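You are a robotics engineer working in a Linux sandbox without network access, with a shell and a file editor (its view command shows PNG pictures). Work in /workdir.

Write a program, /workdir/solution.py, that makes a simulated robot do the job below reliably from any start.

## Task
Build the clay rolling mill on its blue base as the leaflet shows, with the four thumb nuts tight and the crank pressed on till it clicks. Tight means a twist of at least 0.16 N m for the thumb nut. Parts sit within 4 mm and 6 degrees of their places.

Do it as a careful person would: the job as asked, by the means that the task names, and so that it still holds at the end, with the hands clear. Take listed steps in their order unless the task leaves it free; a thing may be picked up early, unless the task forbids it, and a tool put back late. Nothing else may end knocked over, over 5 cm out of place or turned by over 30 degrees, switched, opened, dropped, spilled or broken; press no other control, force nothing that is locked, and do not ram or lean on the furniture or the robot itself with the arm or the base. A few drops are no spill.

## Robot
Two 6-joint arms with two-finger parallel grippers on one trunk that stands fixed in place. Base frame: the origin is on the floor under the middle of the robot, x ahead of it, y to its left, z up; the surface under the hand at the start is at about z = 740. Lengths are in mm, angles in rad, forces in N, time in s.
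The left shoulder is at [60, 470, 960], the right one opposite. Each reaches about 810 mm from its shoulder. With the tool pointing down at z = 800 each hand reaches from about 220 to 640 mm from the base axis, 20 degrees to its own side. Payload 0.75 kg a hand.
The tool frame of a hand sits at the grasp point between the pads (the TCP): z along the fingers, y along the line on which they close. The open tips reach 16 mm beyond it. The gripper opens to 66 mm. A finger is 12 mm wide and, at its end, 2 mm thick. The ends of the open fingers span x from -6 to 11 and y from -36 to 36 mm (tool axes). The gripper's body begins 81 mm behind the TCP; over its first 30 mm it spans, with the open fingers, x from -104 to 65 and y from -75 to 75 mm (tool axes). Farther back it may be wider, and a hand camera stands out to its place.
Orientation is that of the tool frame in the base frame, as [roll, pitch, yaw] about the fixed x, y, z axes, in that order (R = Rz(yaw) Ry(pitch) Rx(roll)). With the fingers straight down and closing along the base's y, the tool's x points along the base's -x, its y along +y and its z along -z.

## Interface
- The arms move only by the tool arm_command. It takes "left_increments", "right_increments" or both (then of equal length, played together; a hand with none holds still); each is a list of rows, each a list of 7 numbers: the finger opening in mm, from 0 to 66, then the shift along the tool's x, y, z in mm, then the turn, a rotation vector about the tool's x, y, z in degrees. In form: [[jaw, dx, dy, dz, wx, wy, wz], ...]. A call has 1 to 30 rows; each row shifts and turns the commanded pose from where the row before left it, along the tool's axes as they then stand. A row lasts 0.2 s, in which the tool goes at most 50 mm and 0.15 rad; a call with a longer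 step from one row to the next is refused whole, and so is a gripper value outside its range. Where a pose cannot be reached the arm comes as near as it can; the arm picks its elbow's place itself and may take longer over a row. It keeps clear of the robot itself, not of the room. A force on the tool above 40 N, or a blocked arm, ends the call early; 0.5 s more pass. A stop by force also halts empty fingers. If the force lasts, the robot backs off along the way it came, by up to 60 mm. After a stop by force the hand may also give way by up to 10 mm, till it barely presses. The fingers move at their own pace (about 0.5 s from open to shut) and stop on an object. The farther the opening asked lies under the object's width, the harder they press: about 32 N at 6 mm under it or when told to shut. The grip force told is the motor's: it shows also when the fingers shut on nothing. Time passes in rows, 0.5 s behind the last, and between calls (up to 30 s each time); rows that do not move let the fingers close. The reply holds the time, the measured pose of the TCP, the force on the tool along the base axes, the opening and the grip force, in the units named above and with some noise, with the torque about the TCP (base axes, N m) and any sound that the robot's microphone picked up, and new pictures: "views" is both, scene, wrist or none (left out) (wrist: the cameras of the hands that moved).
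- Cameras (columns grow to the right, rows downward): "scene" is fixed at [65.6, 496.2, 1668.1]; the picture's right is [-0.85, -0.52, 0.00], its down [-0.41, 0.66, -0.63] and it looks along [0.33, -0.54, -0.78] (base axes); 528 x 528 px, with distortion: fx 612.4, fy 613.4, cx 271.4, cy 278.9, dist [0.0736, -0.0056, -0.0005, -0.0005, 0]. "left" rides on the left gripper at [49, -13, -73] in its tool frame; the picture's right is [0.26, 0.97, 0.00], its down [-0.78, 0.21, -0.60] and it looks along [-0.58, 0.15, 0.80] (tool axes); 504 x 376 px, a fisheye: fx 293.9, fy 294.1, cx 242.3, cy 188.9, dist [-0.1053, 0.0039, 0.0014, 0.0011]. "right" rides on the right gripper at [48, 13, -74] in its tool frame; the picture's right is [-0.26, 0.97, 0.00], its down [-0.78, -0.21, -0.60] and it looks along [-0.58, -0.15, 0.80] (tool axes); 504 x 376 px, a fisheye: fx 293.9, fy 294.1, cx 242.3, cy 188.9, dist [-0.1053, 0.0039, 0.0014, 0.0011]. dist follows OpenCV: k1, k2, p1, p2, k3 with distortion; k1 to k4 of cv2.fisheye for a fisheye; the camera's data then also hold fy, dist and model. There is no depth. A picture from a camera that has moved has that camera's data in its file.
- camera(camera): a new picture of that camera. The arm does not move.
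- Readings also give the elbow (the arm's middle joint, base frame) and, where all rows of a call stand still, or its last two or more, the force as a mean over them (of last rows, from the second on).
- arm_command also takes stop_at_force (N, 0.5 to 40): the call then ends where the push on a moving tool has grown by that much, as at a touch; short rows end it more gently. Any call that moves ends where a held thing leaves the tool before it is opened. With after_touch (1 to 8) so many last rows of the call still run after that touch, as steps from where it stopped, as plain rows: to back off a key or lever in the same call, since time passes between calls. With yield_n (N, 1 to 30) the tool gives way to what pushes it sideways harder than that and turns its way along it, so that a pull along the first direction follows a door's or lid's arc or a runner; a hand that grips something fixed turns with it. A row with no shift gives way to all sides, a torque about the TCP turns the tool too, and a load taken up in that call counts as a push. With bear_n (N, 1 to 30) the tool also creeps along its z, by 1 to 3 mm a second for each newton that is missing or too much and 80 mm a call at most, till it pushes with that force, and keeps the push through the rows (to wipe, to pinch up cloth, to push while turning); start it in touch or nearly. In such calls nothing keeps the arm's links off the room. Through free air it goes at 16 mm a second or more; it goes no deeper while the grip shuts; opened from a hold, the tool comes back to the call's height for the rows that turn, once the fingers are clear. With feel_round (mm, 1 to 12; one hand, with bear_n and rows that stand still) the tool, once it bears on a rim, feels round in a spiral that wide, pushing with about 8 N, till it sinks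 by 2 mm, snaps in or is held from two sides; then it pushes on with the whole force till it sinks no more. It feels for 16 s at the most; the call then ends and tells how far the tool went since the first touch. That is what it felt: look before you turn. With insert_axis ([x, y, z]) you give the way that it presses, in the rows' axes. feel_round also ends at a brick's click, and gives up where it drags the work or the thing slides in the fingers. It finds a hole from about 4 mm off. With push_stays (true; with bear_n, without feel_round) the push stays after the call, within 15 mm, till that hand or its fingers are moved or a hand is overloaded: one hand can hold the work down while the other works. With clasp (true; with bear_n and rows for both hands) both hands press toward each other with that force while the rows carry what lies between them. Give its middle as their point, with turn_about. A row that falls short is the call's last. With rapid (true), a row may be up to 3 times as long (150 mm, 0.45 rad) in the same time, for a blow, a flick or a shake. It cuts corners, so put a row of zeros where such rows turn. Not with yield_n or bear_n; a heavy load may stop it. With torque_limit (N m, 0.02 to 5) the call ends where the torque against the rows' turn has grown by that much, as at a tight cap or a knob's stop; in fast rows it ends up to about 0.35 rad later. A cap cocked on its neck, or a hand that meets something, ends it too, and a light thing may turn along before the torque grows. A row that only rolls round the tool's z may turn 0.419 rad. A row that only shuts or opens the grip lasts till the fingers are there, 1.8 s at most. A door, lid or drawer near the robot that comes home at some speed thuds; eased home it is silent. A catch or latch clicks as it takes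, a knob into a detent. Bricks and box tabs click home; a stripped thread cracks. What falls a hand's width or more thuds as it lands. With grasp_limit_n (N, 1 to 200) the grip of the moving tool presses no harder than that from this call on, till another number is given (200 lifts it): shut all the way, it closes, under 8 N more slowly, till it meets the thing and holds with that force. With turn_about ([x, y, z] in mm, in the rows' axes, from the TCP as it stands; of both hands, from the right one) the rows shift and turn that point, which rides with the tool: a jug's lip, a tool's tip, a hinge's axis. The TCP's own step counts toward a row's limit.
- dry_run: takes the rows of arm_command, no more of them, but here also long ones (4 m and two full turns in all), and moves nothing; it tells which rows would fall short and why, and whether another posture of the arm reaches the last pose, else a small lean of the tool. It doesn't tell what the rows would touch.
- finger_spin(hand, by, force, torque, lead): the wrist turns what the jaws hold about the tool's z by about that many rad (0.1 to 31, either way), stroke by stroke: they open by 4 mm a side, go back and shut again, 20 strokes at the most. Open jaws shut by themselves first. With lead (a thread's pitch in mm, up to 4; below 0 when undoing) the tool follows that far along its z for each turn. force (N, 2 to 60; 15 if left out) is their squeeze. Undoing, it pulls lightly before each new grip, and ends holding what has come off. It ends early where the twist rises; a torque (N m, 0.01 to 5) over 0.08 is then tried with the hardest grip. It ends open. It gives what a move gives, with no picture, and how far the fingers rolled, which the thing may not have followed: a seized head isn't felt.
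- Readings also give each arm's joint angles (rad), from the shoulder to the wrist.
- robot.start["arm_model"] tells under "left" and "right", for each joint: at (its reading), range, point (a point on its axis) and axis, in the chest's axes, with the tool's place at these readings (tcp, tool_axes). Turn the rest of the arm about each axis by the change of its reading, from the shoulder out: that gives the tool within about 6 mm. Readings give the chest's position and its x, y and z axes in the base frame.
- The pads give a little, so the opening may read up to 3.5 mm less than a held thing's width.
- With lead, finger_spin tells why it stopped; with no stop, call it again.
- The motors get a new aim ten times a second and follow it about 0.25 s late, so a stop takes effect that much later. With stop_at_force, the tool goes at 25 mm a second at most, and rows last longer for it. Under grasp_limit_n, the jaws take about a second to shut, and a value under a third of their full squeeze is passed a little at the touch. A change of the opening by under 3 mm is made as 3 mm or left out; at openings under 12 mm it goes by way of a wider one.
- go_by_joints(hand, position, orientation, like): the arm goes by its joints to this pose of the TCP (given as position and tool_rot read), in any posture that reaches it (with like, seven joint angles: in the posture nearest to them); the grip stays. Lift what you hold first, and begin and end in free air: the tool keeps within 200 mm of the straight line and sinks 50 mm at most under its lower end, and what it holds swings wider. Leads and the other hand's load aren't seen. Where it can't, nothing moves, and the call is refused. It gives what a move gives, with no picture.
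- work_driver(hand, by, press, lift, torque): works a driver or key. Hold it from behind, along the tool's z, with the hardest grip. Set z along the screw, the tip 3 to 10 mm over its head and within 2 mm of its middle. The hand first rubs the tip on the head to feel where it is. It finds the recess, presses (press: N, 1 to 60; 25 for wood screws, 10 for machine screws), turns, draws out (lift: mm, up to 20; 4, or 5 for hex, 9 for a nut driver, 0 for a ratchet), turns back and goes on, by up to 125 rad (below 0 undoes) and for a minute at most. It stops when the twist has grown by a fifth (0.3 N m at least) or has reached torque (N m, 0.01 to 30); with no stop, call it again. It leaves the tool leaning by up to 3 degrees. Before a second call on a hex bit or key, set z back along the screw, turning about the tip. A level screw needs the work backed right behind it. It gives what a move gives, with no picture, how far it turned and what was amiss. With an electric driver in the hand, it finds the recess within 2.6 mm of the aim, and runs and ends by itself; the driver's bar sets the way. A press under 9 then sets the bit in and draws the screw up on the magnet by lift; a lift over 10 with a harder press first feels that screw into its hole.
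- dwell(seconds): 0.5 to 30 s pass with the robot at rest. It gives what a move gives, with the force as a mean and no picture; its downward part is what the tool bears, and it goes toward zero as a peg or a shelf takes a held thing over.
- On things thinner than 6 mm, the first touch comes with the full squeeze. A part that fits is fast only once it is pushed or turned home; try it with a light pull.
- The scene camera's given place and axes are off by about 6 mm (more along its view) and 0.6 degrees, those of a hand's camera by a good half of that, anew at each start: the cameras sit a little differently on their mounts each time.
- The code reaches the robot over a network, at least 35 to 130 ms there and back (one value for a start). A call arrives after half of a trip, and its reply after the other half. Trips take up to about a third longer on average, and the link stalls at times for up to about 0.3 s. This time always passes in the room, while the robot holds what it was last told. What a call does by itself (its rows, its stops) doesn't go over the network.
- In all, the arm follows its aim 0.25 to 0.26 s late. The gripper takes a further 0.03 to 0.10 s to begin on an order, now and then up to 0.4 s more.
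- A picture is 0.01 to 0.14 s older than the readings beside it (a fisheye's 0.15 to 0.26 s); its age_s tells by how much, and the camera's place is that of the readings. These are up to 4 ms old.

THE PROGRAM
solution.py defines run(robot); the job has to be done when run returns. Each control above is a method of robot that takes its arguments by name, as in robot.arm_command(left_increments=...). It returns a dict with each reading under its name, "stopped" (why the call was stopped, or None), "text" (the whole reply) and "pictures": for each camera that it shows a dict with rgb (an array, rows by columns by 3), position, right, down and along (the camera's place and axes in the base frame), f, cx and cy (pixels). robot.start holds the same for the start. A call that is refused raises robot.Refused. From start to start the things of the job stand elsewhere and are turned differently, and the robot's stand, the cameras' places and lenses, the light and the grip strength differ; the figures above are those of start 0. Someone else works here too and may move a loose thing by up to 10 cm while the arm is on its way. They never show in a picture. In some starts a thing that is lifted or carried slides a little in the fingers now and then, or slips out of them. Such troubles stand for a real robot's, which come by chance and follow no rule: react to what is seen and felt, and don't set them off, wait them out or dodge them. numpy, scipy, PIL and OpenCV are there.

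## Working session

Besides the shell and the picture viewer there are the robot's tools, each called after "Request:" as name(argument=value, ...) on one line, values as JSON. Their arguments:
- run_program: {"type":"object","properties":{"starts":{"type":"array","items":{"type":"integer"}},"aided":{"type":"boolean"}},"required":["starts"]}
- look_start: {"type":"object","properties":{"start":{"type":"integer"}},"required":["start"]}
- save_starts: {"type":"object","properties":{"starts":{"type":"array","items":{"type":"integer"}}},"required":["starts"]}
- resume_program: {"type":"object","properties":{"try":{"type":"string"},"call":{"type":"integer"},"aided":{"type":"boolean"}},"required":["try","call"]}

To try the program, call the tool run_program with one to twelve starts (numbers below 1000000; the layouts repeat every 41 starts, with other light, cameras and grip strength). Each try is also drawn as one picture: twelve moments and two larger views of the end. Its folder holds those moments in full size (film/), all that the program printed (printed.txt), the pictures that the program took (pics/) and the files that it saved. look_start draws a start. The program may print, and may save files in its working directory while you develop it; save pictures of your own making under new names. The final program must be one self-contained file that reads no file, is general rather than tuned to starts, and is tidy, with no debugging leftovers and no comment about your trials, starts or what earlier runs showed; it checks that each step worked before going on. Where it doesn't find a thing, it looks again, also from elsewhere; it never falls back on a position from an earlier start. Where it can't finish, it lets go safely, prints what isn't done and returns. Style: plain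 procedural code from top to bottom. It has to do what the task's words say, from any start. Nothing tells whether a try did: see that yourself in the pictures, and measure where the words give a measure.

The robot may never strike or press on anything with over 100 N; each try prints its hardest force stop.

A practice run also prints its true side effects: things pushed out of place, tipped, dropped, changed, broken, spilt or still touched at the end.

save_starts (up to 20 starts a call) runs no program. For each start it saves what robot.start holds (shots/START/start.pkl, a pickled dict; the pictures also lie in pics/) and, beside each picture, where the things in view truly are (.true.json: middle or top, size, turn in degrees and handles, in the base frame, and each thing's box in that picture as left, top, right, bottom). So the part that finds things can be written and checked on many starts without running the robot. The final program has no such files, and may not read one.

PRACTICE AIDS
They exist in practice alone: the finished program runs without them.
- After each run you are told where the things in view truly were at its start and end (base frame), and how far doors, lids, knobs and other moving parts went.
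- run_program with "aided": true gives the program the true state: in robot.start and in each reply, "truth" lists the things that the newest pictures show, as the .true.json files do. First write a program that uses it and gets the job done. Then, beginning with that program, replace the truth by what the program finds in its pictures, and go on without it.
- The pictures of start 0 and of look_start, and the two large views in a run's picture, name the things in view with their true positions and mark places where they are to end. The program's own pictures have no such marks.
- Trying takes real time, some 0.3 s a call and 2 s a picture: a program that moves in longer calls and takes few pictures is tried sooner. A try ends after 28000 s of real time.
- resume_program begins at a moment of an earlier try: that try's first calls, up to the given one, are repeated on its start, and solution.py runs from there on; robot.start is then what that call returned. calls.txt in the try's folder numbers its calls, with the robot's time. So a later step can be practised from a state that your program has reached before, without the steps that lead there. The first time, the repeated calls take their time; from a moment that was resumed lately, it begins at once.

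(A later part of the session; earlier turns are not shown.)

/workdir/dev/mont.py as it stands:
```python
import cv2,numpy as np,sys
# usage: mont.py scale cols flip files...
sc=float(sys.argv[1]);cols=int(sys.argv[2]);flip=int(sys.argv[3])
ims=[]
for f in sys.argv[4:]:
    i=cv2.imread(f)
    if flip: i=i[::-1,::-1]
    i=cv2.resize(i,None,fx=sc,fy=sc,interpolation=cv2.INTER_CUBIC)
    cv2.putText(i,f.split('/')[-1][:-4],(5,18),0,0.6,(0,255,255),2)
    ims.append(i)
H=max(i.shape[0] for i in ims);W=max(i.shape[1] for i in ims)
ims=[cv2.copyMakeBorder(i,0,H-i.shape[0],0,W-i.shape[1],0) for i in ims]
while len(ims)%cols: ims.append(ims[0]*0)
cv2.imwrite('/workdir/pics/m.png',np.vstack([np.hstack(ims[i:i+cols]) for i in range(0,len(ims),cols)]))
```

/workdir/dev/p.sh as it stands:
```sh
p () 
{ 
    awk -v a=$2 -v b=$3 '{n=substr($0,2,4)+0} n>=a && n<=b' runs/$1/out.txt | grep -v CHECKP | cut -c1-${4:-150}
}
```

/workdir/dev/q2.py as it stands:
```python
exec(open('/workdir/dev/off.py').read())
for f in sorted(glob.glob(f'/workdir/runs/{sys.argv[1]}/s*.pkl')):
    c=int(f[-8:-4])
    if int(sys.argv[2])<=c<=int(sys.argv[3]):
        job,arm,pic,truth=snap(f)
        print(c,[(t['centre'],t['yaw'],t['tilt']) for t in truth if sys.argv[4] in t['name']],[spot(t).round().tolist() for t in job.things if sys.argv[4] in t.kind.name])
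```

```bash
cd /workdir; . dev/p.sh; p 046_start37 830 925 170 | grep -v "roll True"
```

```text
[ 830]         settle [-0.6 -0.7  0. ] [ 0.5 -0.5 -0. ] F [-0.2 -1.  -2.8]
[ 832]         look r gap37.2 dri66:0.9/1.0/s1.1 fee63:0.9/1.0/s0.8 fee78:1.0/1.0/s2.7 spa71:0.5/1.0/s1.1 spa87:0.5/0.9/s1.4 cap57:0.7/0.9/s1.7 cap58:1.0/1.0/s1.2 thu68:0
[ 835]         settle [0.3 0.4 1.5] [ 0.5 -0.6 -0.2] F [ 5.2 10.  -3.6]
[ 837]         grip r 0 gap 24.8 force 33.4
[ 839]         grip r 37 gap 36.9 force 0.0
[ 840]         settle [-0.5  0.4  1.9] [ 0.8 -0.5 -0. ] F [ 0.6 -2.2 -3.4]
[ 842]         look r gap36.9 dri66:0.9/1.0/s0.9 fee63:0.9/1.0/s0.8 fee78:1.0/1.0/s2.5 spa87:0.4/0.9/s1.7 cap57:0.8/0.9/s1.7 cap58:1.0/1.0/s1.1 thu68:0.8/0.8/s2.4
[ 846]         settle [-0.6 -1.4 -0.9] [ 0.1 -0.4 -0.1] F [ 6.2  9.1 -4.8]
[ 848]         grip r 0 gap 24.5 force 33.3
[ 849]         roll False -101.9 tz -0.26
[ 852]         grip r 37 gap 37.2 force 0.0
[ 855]       look r gap37.2 bas56:0.8/0.9/s2.1 dri66:0.9/0.8/s2.5 fee78:1.0/0.8/s4.8 spa87:0.9/0.9/s3.0 cap57:1.0/0.9/s3.0 thu68:0.9/0.9/s1.4
[ 855]   SEATED thumb nut seen True [  0.3  -0.7   2.3   0.3   0.1 -45. ]
[ 855] fill_seat seat:thumb nut[-27.  -66.2 113. ]
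[ 855]   take thumb nut#86@[ 361. -255.  740.] way(right c0.3 lean0 at[ 0.   0.  20.5] jaw39)
[ 858]     look r gap37.2 cra85:1.0/1.0/s1.9 thu86:0.8/0.9/s1.0
[ 860]     look r gap37.2 cra85:1.0/0.9/s1.4 thu86:0.8/0.9/s0.9
[ 861]     settle [-1.   0.1  0.2] [0.2 0.1 0.1] F [ 2.9 -0.6  4.6]
[ 864]     settle [-0.1  0.6 -0.5] [-0.3 -0.1  0.4] F [ 3.   3.7 -8.6]
[ 865]     grip r 0 gap 24.8 force 33.4
[ 867]     look r gap24.8 cra85:1.0/0.9/s1.7 thu86:0.9/1.0/s1.4 HELD  [-0.  -0.2 20.6]
[ 867]     fit_part right seat:thumb nut[-27.  -66.2 113. ]
[ 870]       look r gap24.8 bas56:0.8/1.0/s1.5 dri66:0.8/1.0/s2.2 fee63:0.9/0.8/s1.9 spa87:1.0/0.9/s2.6 cap57:0.9/0.9/s2.1 cap58:1.0/0.9/s1.6 bea59:0.6/0.6/s1.4 thu62:1.0
[ 873]       settle [ 0.6 -0.3 -0.8] [-0.1  0.3 -0.2] F [ 9.7 18.1 -1.7]
[ 874]       look r gap24.8 bas56:0.9/1.0/s2.7 dri66:0.9/0.9/s1.8 fee63:0.9/1.0/s1.8 spa87:0.9/1.0/s2.4 cap57:0.9/0.9/s2.3 cap58:1.0/1.0/s1.6 bea59:0.7/0.6/s1.4 thu62:1.0
[ 878]       settle [-0.2 -0.3 -0.1] [ 0.4 -0.1 -0.2] F [ 3.8  5.8 -6.3]
[ 879]       feed [306.7 -43.8 881.9] miss [-0.1  0.1  0.1] [-0.1 -0.   0.2] F [ 4.1  8.2 15.9]
[ 879]       tighten right seat:thumb nut[-27.  -66.2 113. ] 7.0
[ 881]         grip r 37 gap 36.6 force 0.1
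[ 886]         settle [1.2 1.1 7.4] [-1.7  0.3  0. ] F [ -9.3 -15.2   0.2]
[ 889]         look r gap33.8 fee63:0.8/0.8/s4.4 fee78:0.6/0.6/s3.0
[ 894]         settle [ 2.6 -5.8 -3.5] [-1.2  0.1  0.3] F [ 6.4 15.  -3.5]
[ 896]         grip r 0 gap 0.0 force 25.4
[ 897]         grip r 37 gap 36.9 force 0.1
[ 899]       look r gap36.9 
[ 903]       look r gap66.0 
[ 906]       look r gap66.0 
[ 906]       TROUBLE the base is not where it was
[ 906] fill_seat seat:thumb nut[-27.  -66.2 113. ]
[ 906]   return_to_seat seat:thumb nut[-27.  -66.2 113. ]
[ 911]     look l gap66.0 
[ 914]     look l gap66.0 
[ 917]     look l gap66.0 thu61:0.5/0.6/s1.7
[ 920]     look l gap66.0 
[ 923]     look l gap66.0 
```

```bash
cd /workdir; export OMP_NUM_THREADS=1; cat > dev/q9.py <<'E'
import pickle,sys,numpy as np
np.set_printoptions(suppress=True,linewidth=200,precision=1)
tr=pickle.load(open(f'/workdir/runs/{sys.argv[1]}/trace.pkl','rb'))
h=sys.argv[2];k=h=='right'
for c,n,kw,r in tr:
    if int(sys.argv[3])<=c<=int(sys.argv[4]):
        cmd=np.array(r[h+'_position'])-r['cmd'][k][0][:3,3]
        print(c,n[:3],r['rows'].get(h+'_increments',''),r['clock'],np.array(r[h+'_position']),'r-c',cmd,'q6',r[h+'_joint angles'][6],'gap',r[h+'_finger_gap'],'F',np.array(r[h+'_contact_force']),'tz',r[h+'_torque'][2],str(r['stopped'] or '')[:40])
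E
python3 dev/q9.py 046_start32 left 704 722; echo; python3 dev/q9.py 046_start37 right 878 896
```

```text
704 arm 1 999.3 [382.3  34.2 888.8] r-c [ -1.9   3.8 -30. ] q6 0.63 gap 24.3 F [ 14.5 -17.9  -3.1] tz -0.03 
705 arm 6 1001.0 [381.1  34.8 879.5] r-c [-0.   1.9 -0.4] q6 0.632 gap 24.3 F [-12.3  16.6   3. ] tz -0.01 
706 arm 9 1004.7 [382.8  34.2 877.8] r-c [ 1.7  1.3 -2.1] q6 -2.791 gap 24.3 F [-9.3 12.5  2.8] tz 0.0 
707 arm 1 1005.6 [382.   34.9 873.6] r-c [ 0.9  2.  -6.3] q6 -2.8 gap 37.3 F [-7.  10.1  1.5] tz 0.02 
708 go_  1006.5 [382.   34.9 873.4] r-c [ 0.9  2.  -6.5] q6 -2.801 gap 37.3 F [ 0.7 -0.5  4.3] tz -0.01 
709 arm 14 1009.9 [383.3  38.7 870.5] r-c [ 1.1  4.1 -7.3] q6 2.786 gap 37.3 F [-2.3  2.7  2.8] tz -0.04 
710 arm 1 1010.6 [383.3  38.6 870.4] r-c [ 1.1  4.  -7.4] q6 2.793 gap 37.2 F [-2.6  4.3  3.8] tz -0.03 
711 arm 2 1011.8 [381.5  34.3 870.6] r-c [-0.   4.  -8.5] q6 2.786 gap 37.3 F [-13.1  18.6  -1.2] tz 0.01 
712 arm 1 1012.6 [381.6  33.1 872.8] r-c [ -3.6   4.8 -31.3] q6 2.784 gap 37.3 F [ 4.4 -7.1 -5.3] tz -0.01 
713 arm 1 1013.4 [383.4  32.4 879.7] r-c [ -2.8   3.9 -28.9] q6 2.784 gap 37.3 F [  8.1 -10.9  -3.1] tz -0.02 
714 arm 1 1014.2 [381.5  34.2 873.7] r-c [-1.4  1.5 -8.8] q6 2.78 gap 37.3 F [ 6.3 -9.1  3.9] tz -0.01 
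715 arm 1 1015.0 [381.6  34.6 873.6] r-c [ -2.9   3.3 -11.3] q6 2.782 gap 37.3 F [-12.9  15.8  -1.9] tz -0.03 
716 arm 1 1015.8 [382.5  33.8 873.6] r-c [ -1.    2.5 -15.3] q6 2.782 gap 37.3 F [ 10.4 -13.2   2.6] tz -0.03 
717 arm 1 1016.8 [382.4  34.  872.8] r-c [ -1.1   2.7 -16.1] q6 2.782 gap 23.3 F [  9.6 -13.3   1.9] tz -0.01 
718 arm 14 1020.2 [382.1  34.3 871.8] r-c [ -1.4   3.  -17.1] q6 -2.789 gap 23.2 F [-9.7 11.6 -4.6] tz 0.06 
719 arm 1 1021.2 [382.3  34.4 871.8] r-c [ -1.2   3.1 -17.1] q6 -2.801 gap 37.2 F [ 5.3 -7.2 -0.7] tz 0.05 
720 go_  1022.0 [382.4  34.6 871.7] r-c [ -1.1   3.3 -17.2] q6 -2.801 gap 37.2 F [ 0.7 -1.   3.8] tz -0.01 
721 arm 14 1025.4 [380.2  36.  867.3] r-c [-2.4  1.9 -8.7] q6 2.784 gap 37.2 F [ 2.6 -3.3  2.9] tz -0.01 
722 arm 1 1026.2 [381.1  36.  867.1] r-c [-1.5  1.9 -8.9] q6 2.794 gap 37.2 F [ 4.6 -6.4  4.6] tz -0.08 

878 arm 1 1310.3 [310.4 -40.5 887. ] r-c [ -1.7  -6.3 -27.8] q6 0.009 gap 24.8 F [ 3.8  5.8 -6.3] tz -0.01 
879 arm 5 1311.9 [310.2 -41.  878.9] r-c [ 0.9 -0.9  0.3] q6 0.012 gap 24.8 F [ 4.1  8.2 15.9] tz 0.01 
880 arm 7 1314.4 [310.5 -40.6 878. ] r-c [ 1.2 -0.5 -0.6] q6 2.78 gap 24.8 F [ 0.6  2.2 10.4] tz 0.03 
881 arm 1 1315.3 [310.2 -40.5 876.3] r-c [ 0.9 -0.4 -2.3] q6 2.794 gap 36.6 F [3.1 4.1 5.5] tz 0.03 
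882 go_  1316.2 [310.1 -40.6 876. ] r-c [ 0.8 -0.5 -2.6] q6 2.794 gap 36.6 F [-0.2  0.4  3.5] tz -0.01 
883 arm 1 1317.2 [309.4 -42.  874.7] r-c [ 0.3 -1.4 -5.3] q6 2.794 gap 36.6 F [-0.1  0.1  1.9] tz 0.03 
884 arm 1 1318.0 [309.  -42.4 874.6] r-c [-1.1 -4.2 -7.8] q6 2.794 gap 36.6 F [ -5.  -10.4  -0.8] tz 0.09 
885 arm 1 1318.9 [308.9 -41.3 876. ] r-c [-2.2 -4.9 -8.4] q6 2.8 gap 36.6 F [-3.3 -8.1  1.4] tz 0.0 
886 arm 1 1319.7 [309.  -41.4 868.8] r-c [-3.3 -3.8 -6. ] q6 2.8 gap 36.6 F [ -9.3 -15.2   0.2] tz 0.06 
887 arm 1 1320.6 [308.7 -41.  868.8] r-c [ -0.4  -3.1 -12.4] q6 2.8 gap 36.9 F [ 4.9  6.1 -0.8] tz 0.04 
888 arm 14 1324.2 [335.4 -63.4 867.4] r-c [ 26.3 -25.5 -13.8] q6 -2.793 gap 33.8 F [ 11.9 -14.7   2.2] tz 0.04 
889 arm 1 1325.1 [335.3 -63.3 867.4] r-c [ 26.2 -25.4 -13.8] q6 -2.793 gap 33.8 F [ 12.1 -13.8   2.2] tz -0.08 
890 arm 9 1327.8 [331.5 -62.5 868.1] r-c [ 26.5 -25.8  -8.1] q6 -2.744 gap 33.8 F [ -1.2 -34.3   0. ] tz 0.16 
891 arm 1 1328.6 [313.3 -51.9 869.6] r-c [ 31.4 -35.4 -31.4] q6 -2.73 gap 34.1 F [  3.6 -22.7 -11.7] tz 0.08 
892 arm 1 1329.6 [289.1 -25.8 877.4] r-c [ 13.6 -19.8 -29.3] q6 -2.723 gap 34.7 F [ 9.2 -5.5 -6.4] tz 0.13 
893 arm 1 1330.5 [290.7 -25.6 877.6] r-c [ -2.3  -5.6 -23.9] q6 -2.724 gap 36.6 F [ 8.3 13.4 -3.6] tz 0.06 
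894 arm 1 1331.3 [304.4 -34.2 877.2] r-c [ -3.3  -1.6 -20.1] q6 -2.731 gap 36.6 F [ 6.4 15.  -3.5] tz 0.01 
895 arm 1 1332.2 [299.5 -30.  877.5] r-c [ -1.3  -4.7 -15.4] q6 -2.721 gap 36.6 F [ 3.5  5.3 -0.4] tz 0.04 
896 arm 1 1333.2 [295.9 -30.6 876.7] r-c [ -4.9  -5.3 -16.2] q6 -2.717 gap 0.0 F [-1.2 -1.5  0.1] tz -0.04 
```

```bash
cd /workdir; export OMP_NUM_THREADS=1; python3 dev/mont.py 0.66 3 0 runs/046_start32/v0696.jpg runs/046_start32/v0710.jpg runs/046_start32/v0722.jpg runs/046_start37/v0874.jpg runs/046_start37/v0889.jpg runs/046_start37/v0899.jpg
```

```text
(no output)
```

View /workdir/pics/m.png

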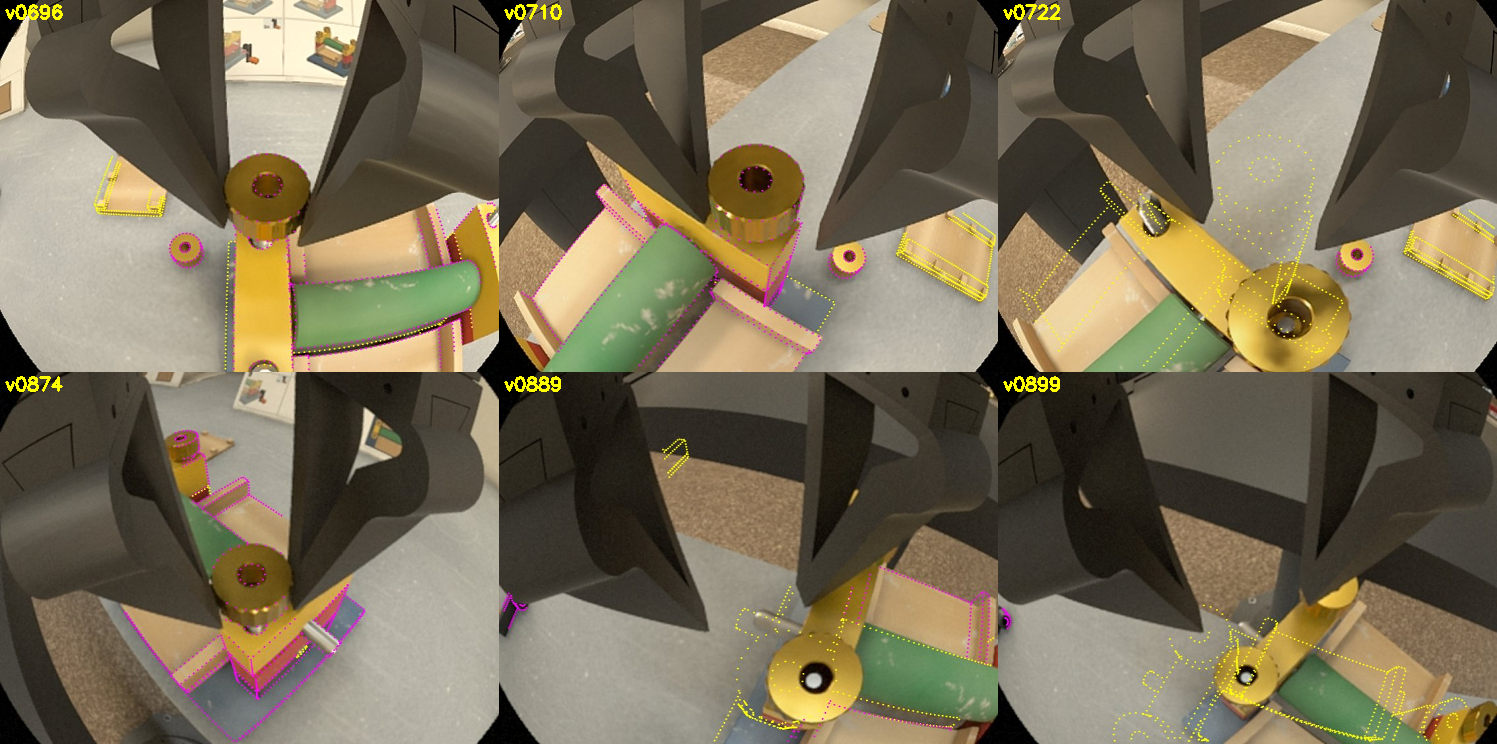

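```bash
cd /workdir; . dev/p.sh; p 046_start37 1030 1135 150 | grep -v "roll True" | cut -c1-140; echo; p 046_start33 580 604 150
```

```text
[1031]       settle [ 0.3 -0.1 -1.1] [-0.  -0.2 -0.1] F [-0.6 -2.1 -7.8]
[1032]       look r gap6.8 bas56:0.6/0.8/s0.8 fee78:0.8/1.0/s0.9 spa87:1.0/1.0/s2.2 cap57:0.9/1.0/s1.6 bea59:0.8/1.0/s1.2 cra85:0.9/0.9/s0.9
[1039]       settle [-0.1 -0.2  0.4] [0.4 0.3 0.1] F [ 0.1 -3.  -9. ]
[1042]       feed [279.9 -56.1 854.4] miss [0.7 4.  2.7] [ 1.4 -0.6 -0.2] F [-12.8 -31.8   1.8]
[1046]       settle [0.2 0.6 1.8] [ 0.2  0.4 -0.2] F [-1.2 -2.4 -9. ]
[1047]       look r gap6.8 bas56:0.6/0.8/s0.7 fee78:0.9/1.0/s0.7 spa87:1.0/1.0/s2.5 cap57:0.9/1.0/s1.6 bea59:0.8/0.9/s1.4 cra85:0.9/0.9/s1.2
[1055]       settle [ 0.2  0.1 -0.3] [-0.1  0.8 -0. ] F [ 1.1  4.1 -8. ]
[1058]       feed [280.3 -56.2 854.2] miss [1.2 4.6 3.1] [ 1.3 -0.7 -0.2] F [ -9.3 -21.4  -9.6]
[1060]       settle [-0.4  0.7 -0. ] [-0.2  0.3  0.1] F [ 7.2 16.9 -3.6]
[1061]       look r gap6.8 bas56:0.6/0.7/s0.6 fee78:0.8/1.0/s0.4 spa87:1.0/1.0/s2.1 cap57:0.9/1.0/s1.6 bea59:0.9/0.9/s1.1 cra85:0.8/0.8/s1.5
[1061]       refit crank [-0.1 -0.3 -0.  -0.3  9.2  0.4] 0.91
[1069]       settle [0.1 1.2 2.7] [-1.4 -5.6 -0.8] F [0.6 0.2 3.9]
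[1072]       feed [275.7 -54.6 857.3] miss [0.9 4.9 3.6] [ 1.5 -0.6 -0.1] F [ -6.2 -18.9 -11.2]
[1073]       settle [-0.8  0.6 -0.4] [ 0.1 -0.   0.2] F [ 6.  18.1 -3.3]
[1074]       look r gap6.8 bas56:0.6/1.0/s1.1 fee78:1.0/0.9/s0.5 spa87:1.0/1.0/s2.2 cap57:0.9/1.0/s1.8 bea59:0.9/0.9/s1.2 cra85:0.8/0.9/s1.3
[1082]       settle [1.2 0.7 2.1] [-0.4 -1.8 -0.2] F [ -5.4 -15.2   0.1]
[1085]       feed [274.5 -54.1 854.8] miss [1.9 4.3 3.5] [ 1.4 -0.7  0.2] F [ -8.6 -23.2 -12.1]
[1088]       settle [-0.2  0.3  0.8] [-0.3  0.2  0. ] F [ 4.3 15.6 -3.6]
[1089]       look r gap6.8 bas56:0.6/1.0/s1.0 spa87:1.0/1.0/s1.9 cap57:1.0/1.0/s1.5 bea59:0.9/1.0/s1.2 cra85:0.8/1.0/s0.9 thu68:1.0/0.8/s0.5
[1097]       settle [ 0.1  0.2 -1.3] [-0.5 -0.6  0. ] F [-0.5 -2.2 -6.2]
[1100]       feed [272.7 -54.  856.5] miss [0.6 4.3 2.4] [ 1.5 -0.7  0.1] F [ -7.5 -23.4 -13.1]
[1102]       settle [-0.2 -0.1  0.1] [-0.3  0.1  0.1] F [ 5.7 16.9 -4.1]
[1103]       look r gap6.8 bas56:0.6/0.9/s1.1 spa87:1.0/1.0/s2.0 cap57:0.9/1.0/s2.8 cra85:0.8/0.9/s0.5 thu86:1.0/0.8/s0.9 HELD  [18.5 19.2 2
[1111]       settle [ 0.1 -0.4  1.4] [-0.2 -0.1 -0. ] F [-0.7 -6.1  2.1]
[1114]       feed [275.7 -54.  856.6] miss [2.2 4.8 2.6] [ 1.2 -0.9 -0. ] F [ -8.9 -18.7  -9.9]
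[1115]       TROUBLE the crank does not go in
[1115] set_down right [ 397.6 -311.8  751.7]
[1118]   look r gap6.8 cra85:1.0/0.9/s1.0 HELD  [18.6 19.2 29.9]
[1120]   settle [-0.1 -0.1 -0.7] [ 0.6 -0.6 -0.3] F [-15.9  -4.2   3.6]
[1121]   feed [ 426.7 -330.8  771.5] miss [-0.7  0.6  1.2] [-0.2  0.1 -0. ] F [6.7 1.7 8.3]
[1122]   grip r 17.5 gap 17.7 force 0.1
[1124]   look r gap17.7 cra85:1.0/0.9/s1.4
[1124] fill_seat seat:crank[  0. -81.  83.]
[1124]   take crank#85@[ 398. -312.  753.] way(right c0.6 lean-30 at[ 29.2 -20.   14.8] jaw21.5)
[1127]     look r gap21.7 cra85:1.0/0.9/s2.5
[1129]     look r gap21.7 cra85:1.0/0.9/s4.2
[1131]     settle [0.6 0.1 0.8] [-0.5  0.3  0.1] F [-1.2  0.  -7.2]
[1132]     settle [-0.2  0.2 -0.8] [-0.2 -0.   0. ] F [ 5.4 -0.1  4.6]
[1133]     grip r 0 gap 6.8 force 33.1
[1135]     look r gap6.8 cra85:1.0/0.9/s1.2 HELD  [17.2 19.9 28.7]
[1135]     fit_part right seat:crank[  0. -81.  83.]

[ 580]         settle [ 0.4  0.9 -0.1] [ 0.3 -0.8 -0. ] F [ 15.3 -19.9  -2.4]
[ 582]         grip l 0 gap 24.6 force 32.9
[ 583]         roll True 159.5 tz 0.06
[ 584]         grip l 37 gap 37.4 force 0.1
[ 585]         settle [-0.3  0.2  3. ] [ 0.3 -0.9 -0. ] F [ 1.2 -1.8 -2.6]
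[ 586]         roll True -159.2 tz -0.16
[ 587]         look l gap37.4 dri132:0.9/1.0/s0.8 fee150:0.9/1.0/s1.8 fee155:1.0/1.0/s2.1 spa102:0.5/1.0/s1.3 cap103:1.0/0.7/s2.8 thu212:0.9/0.9/s1.7
[ 589]         settle [ 0.3 -0.   0.1] [0.2 0.3 0.1] F [ 20.3 -23.8  -0.6]
[ 591]         grip l 0 gap 24.8 force 33.0
[ 592]         roll True 159.5 tz -0.01
[ 593]         grip l 37 gap 36.5 force 0.0
[ 594]         settle [ 1.8 -0.8  1. ] [0. 0. 0.] F [-9.2 11.9 -4.1]
[ 595]         roll True -157.7 tz -0.56
[ 596]         look l gap36.8 fee150:1.0/0.9/s6.8 fee155:0.7/0.6/s2.6 cap103:0.9/0.7/s2.6
[ 597]         !! arm_command stopped: stopped in row 5 (left hand): the force on the tool passed its limit at 40 N (the readings | stops so far: 1, t
[ 599]           !! arm_command stopped: stopped in row 1 (left hand): the force on the tool passed its limit at 40 N (the readings | stops so far: 2,
[ 600]         settle [ -2.  -22.8   8.5] [-4.6 -1.4  1.9] F [ 14.8 -17.7   6.1]
[ 601]         grip l 0 gap 0.0 force 25.9
[ 602]         grip l 37 gap 37.0 force 0.1
[ 604]       look l gap37.0 dri132:0.8/0.6/s3.5 fee150:1.0/0.9/s5.2 fee155:0.9/0.9/s2.6 cap103:0.9/0.7/s1.5 thu212:0.9/0.9/s4.8
```

```bash
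cd /workdir; export OMP_NUM_THREADS=1; . dev/p.sh; p 046_start37 1005 1031 150; p 046_start37 1440 1486 130; ls runs/046_start37/v14[4-8]*.jpg | tr '\n' ' '; python3 dev/q2.py 046_start37 1018 1035 crank | head;  python3 dev/q2.py 046_start37 1018 1035 drive | head -4
```

```text
[1006]     grip l 37 gap 37.2 force 0.0
[1008]     look l gap37.2 dri66:1.0/1.0/s0.9 fee63:1.0/1.0/s2.8 fee78:1.0/1.0/s0.8 cap57:0.9/0.9/s2.8 thu68:1.0/0.8/s2.5 thu86:0.9/0.9/s1.5
[1008] fill_seat seat:crank[  0. -81.  83.]
[1008]   take crank#85@[ 397. -312.  752.] way(right c0.6 lean-30 at[ 29.2 -20.   14.8] jaw21.5)
[1013]     look r gap21.1 cra85:1.0/0.9/s2.1
[1015]     look r gap21.1 cra85:1.0/0.7/s2.8
[1018]     settle [ 0.3 -0.9 -0.7] [-0.4  0.2  0. ] F [ 6.2  2.4 -7.6]
[1022]     settle [0.1 0.1 0.5] [-0.  -0.   0.1] F [-0.9  0.1 -8. ]
[1023]     grip r 0 gap 6.8 force 32.0
[1025]     look r gap6.8 cra85:1.0/0.9/s1.6 HELD  [18.4 19.8 28.5]
[1025]     fit_part right seat:crank[  0. -81.  83.]
[1028]         FORGET feed board#83@[ 216. -250.  740.]
[1028]       look r gap6.8 bas56:0.7/1.0/s0.9 spa87:1.0/1.0/s2.7 cap57:1.0/1.0/s2.1 bea59:0.9/0.8/s1.6 cra85:0.9/0.9/s1.1 thu68:1.0/1.0/s1.5 thu86:1.0
[1031]       settle [ 0.3 -0.1 -1.1] [-0.  -0.2 -0.1] F [-0.6 -2.1 -7.8]
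[1441]     look r gap21.7 cra85:1.0/0.9/s2.6
[1443]     look r gap21.7 cra85:1.0/0.7/s3.6
[1443]     settle [ 1.   0.5 -0.3] [-0.4  0.8 -0.3] F [-2.2  0.   4.2]
[1447]     settle [ 0.2 -0.   0.5] [ 0.1 -0.2  0.5] F [13.4  4.7 -8.6]
[1448]     grip r 0 gap 6.8 force 32.6
[1450]     look r gap6.8 cra85:1.0/0.9/s1.7 HELD  [17.  19.7 28.1]
[1450]     fit_part right seat:crank[  0. -81.  83.]
[1453]       look r gap6.8 bas56:0.8/1.0/s0.7 spa87:1.0/1.0/s1.6 cap57:1.0/1.0/s1.3 bea59:0.9/1.0/s1.0 cra85:0.9/0.9/s1.5 thu68:0.
[1456]       settle [ 0.3 -0.3  0.6] [ 0.2 -0.1  0. ] F [-2.2 -2.4 -9.6]
[1457]       look r gap6.8 bas56:0.6/0.8/s1.2 dri66:0.5/0.7/s2.4 fee78:0.7/1.0/s0.7 spa87:1.0/1.0/s1.3 cap57:0.9/1.0/s1.2 bea59:0.
[1465]       settle [-0.2  0.3  0.3] [ 0.7  0.6 -0. ] F [-1.7 -4.5  3.9]
[1468]       feed [278.7 -55.2 853.6] miss [0.2 2.6 0.4] [ 0.9 -0.7 -0.1] F [-12.6 -30.7   7.5]
[1468]       press_crank right seat:crank[  0. -81.  83.]
[1479]         !! arm_command stopped: None | heard: snap
[1481]         grip r 14 gap 13.9 force 0.0
[1484]       look r gap13.9 spa87:0.8/1.0/s1.1 cap57:0.7/0.9/s0.7 cap58:1.0/1.0/s1.5 cra85:0.7/0.9/s1.8 thu62:1.0/0.6/s1.2 thu68:0
[1484]   SEATED crank seen True [ 0.   0.8  0.  -0.2  0.4  0.1]
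[1484] clear_hands
[1486] END clock 2082 real 1193
runs/046_start37/v1441.jpg runs/046_start37/v1443.jpg runs/046_start37/v1450.jpg runs/046_start37/v1453.jpg runs/046_start37/v1457.jpg runs/046_start37/v1484.jpg 1025 [([426.0, -340.0, 772.0], 3.0, 90)] [[397.0, -311.0, 775.0]]
1028 [([279.0, -96.0, 841.0], -21.0, 91)] [[266.0, -60.0, 828.0]]
1032 [([284.0, -80.0, 837.0], -21.0, 91)] [[271.0, -45.0, 824.0]]
1025 [([311.0, 38.0, 822.0], 159.0, 90)] [[308.0, 52.0, 823.0]]
1028 [([311.0, 38.0, 822.0], 159.0, 90)] [[308.0, 52.0, 823.0]]
1032 [([311.0, 38.0, 822.0], 159.0, 90)] [[308.0, 53.0, 823.0]]
```

```bash
cd /workdir; export OMP_NUM_THREADS=1; python3 dev/mont.py 1 2 0 runs/046_start37/v1032.jpg runs/046_start37/v1089.jpg
```

```text
(no output)
```

View /workdir/pics/m.png

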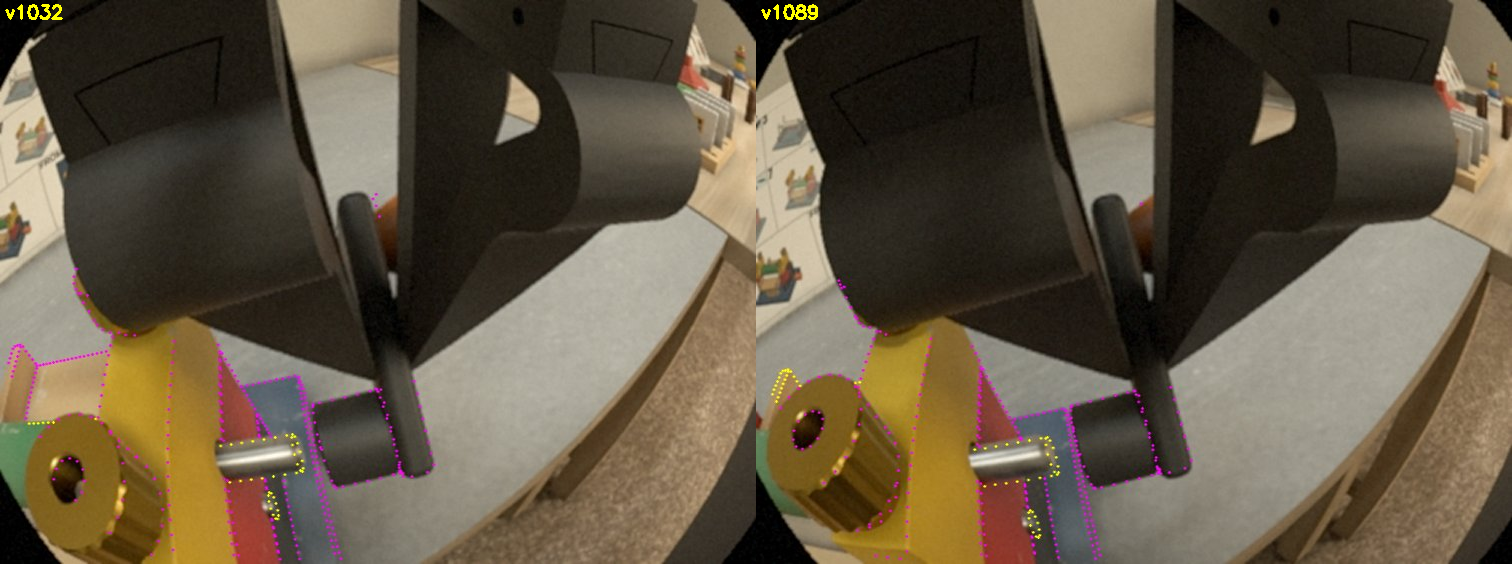

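```bash
cd /workdir; for f in runs/04[1346]_start*/out.txt runs/03[56]_start*/out.txt; do awk -v f=$(basename $(dirname $f)) '/fit_part .* seat:crank/{on=1} on&&/feed/&&!/look/&&!/FORGET/{sub(/.*miss/,""); s=s " |" $0; n++; if(n>=2) on=0} /press_crank/{on=0} END{if(s!="") print f, s}' $f; done | cut -c1-170
```

```text
041_start10  | [-1.  -2.9 -0.4] [ 0.3  0.4 -0.2] F [ -4.9 -11.5   2.3]
041_start17  | [-1.   1.6 -0.4] [ 0.8  0.1 -0.4] F [-16.4 -28.    5.8]
041_start19  | [ 0.5 -1.4 -0.8] [ 0.4  0.5 -0. ] F [ -7.1 -14.3   1.4]
041_start20  | [-1.6  2.3  0.4] [ 1.3 -0.4 -0.3] F [ -9.  -19.8   7.4]
041_start3  | [-0.4 -2.4 -0.3] [0.2 0.1 0. ] F [ -6.8 -15.4   2.6]
043_start15  | [-1.2  3.  -0.1] [ 1.1 -0.2 -0.3] F [-13.  -22.3   5. ]
043_start18  | [-1.  -0.6 -0.8] [ 0.4 -0.2  0.1] F [ -5.7 -14.1   3.6]
043_start23  | [-1.3  3.6  0. ] [ 1.  -0.4  0.1] F [ -9.4 -23.5   5.1] | [-0.4  4.9  2.4] [ 1.4 -0.5 -0.2] F [-18.1 -34.9   4.6]
043_start24  | [-2.8  4.5  2.3] [1.7 0.  0.1] F [ -9.7 -25.8   1.8] | [-1.2  4.4  3.5] [ 1.3 -0.6 -0.1] F [-12.7 -28.3   2.6]
043_start25  | [-0.6 -0.6 -0. ] [0.4 0.2 0.1] F [-10.  -14.    1.5]
044_start32  | [-2.4  4.1  0.7] [ 1.7  0.2 -0.3] F [ -5.4 -15.6   8.4] | [-1.5  5.7  2.5] [ 1.5 -0.2 -0.2] F [ -3.9 -14.4  -8.6]
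046_start33  | [-0.2  5.6  2.3] [ 1.6 -0.9 -0.1] F [-20.1 -31.1   2. ] | [1.2 5.7 1.7] [ 1.3 -0.7 -0.5] F [-12.9 -21.   -8. ]
046_start34  | [-1.1  3.9  0.7] [ 1.2 -0.2 -0.3] F [ -8.  -21.9   4. ] | [0.7 4.8 1.9] [ 1.4 -0.4 -0.5] F [ -7.5 -17.1  -8.1]
046_start35  | [ 1.2 -1.3 -1.7] [-0.4  0.1  0.1] F [ -5.8 -13.3   3.1]
046_start36  | [-1.1  2.5  0.2] [ 1.1 -0.2 -0.3] F [ -3.6 -13.    9.7]
046_start37  | [0.7 4.  2.7] [ 1.4 -0.6 -0.2] F [-12.8 -31.8   1.8] | [1.2 4.6 3.1] [ 1.3 -0.7 -0.2] F [ -9.3 -21.4  -9.6] | [1.9 4.  2.8] [ 1.3 -0.5 -0.3] F [-14.7 -32.2
035_start11  | [-0.1  3.   0.5] [ 1.1 -0.3  0.1] F [ -5.9 -14.7   3.4]
035_start12  | [-2.1  3.1  0.2] [ 1.3 -0.  -0.2] F [-10.1 -24.7   6.5]
035_start5  | [-1.9  2.4  0.2] [ 1.3  0.2 -0.3] F [-11.5 -21.9   3.3]
035_start6  | [-0.4 -2.2 -0.4] [0.  0.2 0.4] F [ -5.2 -11.3   2. ]
035_start7  | [-1.4  2.1 -0.4] [ 0.8  0.  -0. ] F [ -9.1 -20.5   3. ]
035_start8  | [-1.2  2.6 -0.7] [ 0.8 -0.1 -0.3] F [ -8.3 -18.5   6.6]
035_start9  | [-0.9  3.3  0. ] [ 1.2  0.  -0.2] F [-10.  -20.8   7.6]
036_start13  | [-1.9  3.5  0.7] [ 1.5  0.  -0.1] F [ -9.8 -25.    4.8] | [-2.2  5.3  2.2] [ 1.7 -0.1 -0.3] F [ -3.4 -18.5  -9.7]
036_start14  | [-0.7  2.6  0.2] [ 1.  -0.2 -0.3] F [ -6.7 -15.7   4.5]
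036_start16  | [-1.9  3.5 -0.4] [ 1.3  0.1 -0.5] F [ -5.4 -14.7   9.7]
036_start21  | [-0.9  1.8 -0.4] [ 0.5  0.3 -0.2] F [-10.7 -22.6   3.7]
036_start22  | [ 0.8 -2.9 -0.4] [0.1 0.2 0. ] F [-3.5 -8.3  2.1]
036_start23  | [ 0.8 -2.1 -1.3] [ 0.1  0.3 -0.1] F [ -6.  -14.4   1.1]
```

```bash
cd /workdir; export OMP_NUM_THREADS=1; python3 dev/q9.py 046_start37 right 1465 1481; python3 dev/q9.py 046_start37 right 1039 1042; n=$(grep press_crank runs/046_start36/out.txt | tail -1 | cut -c2-5);  python3 dev/q9.py 046_start36 right $((n-2)) $((n+13))
```

```text
1465 arm 1 2055.6 [277.6 -60.9 852.8] r-c [ 0.  -3.5 -4.8] q6 1.649 gap 6.8 F [-1.7 -4.5  3.9] tz -0.02 
1466 arm 6 2057.4 [280.6 -54.  851. ] r-c [-3.6 -6.6 -6.3] q6 1.616 gap 6.8 F [-10.3 -23.    3.9] tz 0.2 
1467 arm 1 2058.3 [281.  -53.6 851.3] r-c [ -4.8 -10.4  -7.9] q6 1.616 gap 6.8 F [-12.5 -26.7   5.1] tz 0.24 
1468 arm 1 2059.2 [281.9 -52.5 852.2] r-c [ -3.6 -12.5  -8.5] q6 1.618 gap 6.8 F [-12.6 -30.7   7.5] tz 0.32 
1469 arm 1 2060.1 [282.2 -51.8 852.8] r-c [ -3.4 -13.7  -9.3] q6 1.62 gap 6.8 F [-12.5 -27.3   8.1] tz 0.11 
1470 arm 1 2061.0 [283.1 -48.7 854. ] r-c [ -2.5 -12.3  -8.4] q6 1.625 gap 6.8 F [ -5.5 -14.7   0.1] tz -0.04 
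1471 arm 1 2061.9 [284.4 -42.5 853.9] r-c [-1.3 -8.  -7.7] q6 1.641 gap 6.8 F [ -6.3 -20.7   1.2] tz 0.0 
1472 arm 2 2063.0 [284.3 -41.7 854.9] r-c [ -3.4  -9.3 -16.5] q6 1.637 gap 6.8 F [ -6.3 -18.1  -5.5] tz 0.05 
1473 arm 2 2064.0 [284.6 -41.7 856. ] r-c [ -3.6 -11.3 -16.8] q6 1.635 gap 6.8 F [ -8.1 -23.6  -7.3] tz 0.12 
1474 arm 2 2065.1 [284.5 -41.5 856.1] r-c [ -3.9 -12.5 -18.1] q6 1.637 gap 6.8 F [ -6.9 -16.5  -5.2] tz 0.1 
1475 arm 2 2066.2 [284.6 -41.3 856.1] r-c [ -4.1 -13.8 -19.5] q6 1.637 gap 6.8 F [-10.5 -24.4  -4.7] tz 0.15 
1476 arm 2 2067.2 [284.7 -41.2 856.1] r-c [ -4.3 -15.4 -21. ] q6 1.637 gap 6.8 F [ -8.  -19.6  -2.9] tz 0.07 
1477 arm 2 2068.3 [284.8 -41.  856.3] r-c [ -4.5 -16.7 -22.2] q6 1.637 gap 6.8 F [-12.7 -29.9  -5.6] tz 0.32 
1478 arm 2 2069.3 [284.9 -40.9 856.3] r-c [ -4.7 -18.2 -23.6] q6 1.637 gap 6.8 F [-13.7 -31.9  -5.9] tz 0.25 
1479 arm 2 2070.4 [285.2 -39.8 856.2] r-c [ -4.7 -18.7 -25.2] q6 1.644 gap 6.8 F [-13.  -34.7  -7.2] tz 0.32 
1480 arm 1 2071.3 [284.8 -40.4 854.1] r-c [-0.4 -0.6 -2.1] q6 1.642 gap 6.8 F [ 0.3 -0.2  5.7] tz 0.08 
1481 arm 1 2072.5 [284.8 -40.2 853.8] r-c [-0.4 -0.4 -2.4] q6 1.642 gap 13.9 F [1.7 4.5 5.1] tz -0.06 
1039 arm 1 1576.8 [278.2 -61.4 853.3] r-c [ -1.2  -8.  -22.9] q6 1.649 gap 6.8 F [ 0.1 -3.  -9. ] tz 0.15 
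1040 arm 6 1578.6 [281.  -55.5 850.7] r-c [-3.8 -7.5 -6.1] q6 1.621 gap 6.8 F [ -9.5 -21.    1.8] tz 0.19 
1041 arm 1 1579.5 [281.5 -55.2 850.7] r-c [ -3.5 -11.5  -9.4] q6 1.62 gap 6.8 F [-11.4 -29.6   1.7] tz 0.3 
1042 arm 1 1580.3 [282.  -54.7 850.6] r-c [ -3.9 -14.5 -12.5] q6 1.623 gap 6.8 F [-12.8 -31.8   1.8] tz 0.37 
966 arm 7 1443.0 [346.9 -90.4 851.1] r-c [-0.2 -9.6 -5.1] q6 1.087 gap 6.9 F [-12.4 -22.4   5.1] tz 0.17 
967 arm 1 1443.9 [347.3 -87.8 851.6] r-c [  1.  -10.9  -5.9] q6 1.089 gap 6.9 F [-11.7 -23.1   5. ] tz 0.19 
968 arm 1 1444.7 [347.4 -87.3 851.9] r-c [  2.  -12.9  -6.8] q6 1.089 gap 6.9 F [ -3.6 -13.    9.7] tz 0.12 
969 arm 1 1445.6 [347.2 -86.7 852. ] r-c [  2.7 -14.1  -7.6] q6 1.091 gap 6.9 F [ -7.1 -22.1   8.1] tz 0.25 
970 arm 1 1446.5 [347.  -86.2 852.4] r-c [  3.2 -15.5  -8.1] q6 1.094 gap 6.9 F [ -9.5 -25.6   6.4] tz 0.26 
971 arm 1 1447.3 [345.2 -77.6 853.7] r-c [ 2.  -8.8 -7.9] q6 1.117 gap 6.9 F [ -4.8 -11.8   0.4] tz -0.03 
972 arm 2 1448.4 [345.3 -76.1 854.1] r-c [  0.7 -11.4 -15.4] q6 1.121 gap 6.9 F [ -5.7 -13.8  -1.9] tz 0.0 
973 arm 2 1449.5 [345.3 -75.9 855.2] r-c [  1.9 -15.1 -15.5] q6 1.114 gap 6.9 F [ -8.1 -21.9  -3.3] tz 0.06 
974 arm 2 1450.6 [345.4 -75.7 855.3] r-c [  3.2 -17.3 -16.6] q6 1.114 gap 6.9 F [-10.8 -28.9  -3.4] tz 0.11 
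975 arm 2 1451.7 [345.6 -75.5 855.3] r-c [  4.6 -19.4 -17.8] q6 1.114 gap 6.9 F [ -7.4 -24.8  -2.5] tz 0.06 
976 arm 2 1452.8 [345.7 -75.4 855.4] r-c [  5.9 -21.7 -18.9] q6 1.114 gap 6.9 F [-10.5 -31.9  -5.1] tz 0.16 
977 arm 2 1453.8 [345.7 -75.1 855.4] r-c [  7.1 -23.6 -20.1] q6 1.114 gap 6.9 F [ -2.5 -20.6  -0.8] tz 0.14 
978 arm 2 1454.9 [345.7 -74.3 855.1] r-c [  8.3 -25.3 -21.6] q6 1.115 gap 6.9 F [ -7.5 -31.3  -5.3] tz 0.21 
979 arm 1 1455.7 [345.4 -75.1 853.4] r-c [-0.3 -0.8 -1.7] q6 1.115 gap 6.9 F [2.6 3.9 5.4] tz -0.02 
980 arm 1 1456.8 [345.3 -75.9 852.2] r-c [-0.4 -1.6 -2.9] q6 1.115 gap 13.8 F [-3.6 -4.9  3.3] tz 0.06 
981 arm 6 1458.7 [340.9 -78.1 877.8] r-c [ -1.7  -5.6 -25. ] q6 1.114 gap 13.8 F [ 4.   5.3 -7.5] tz 0.04 
```

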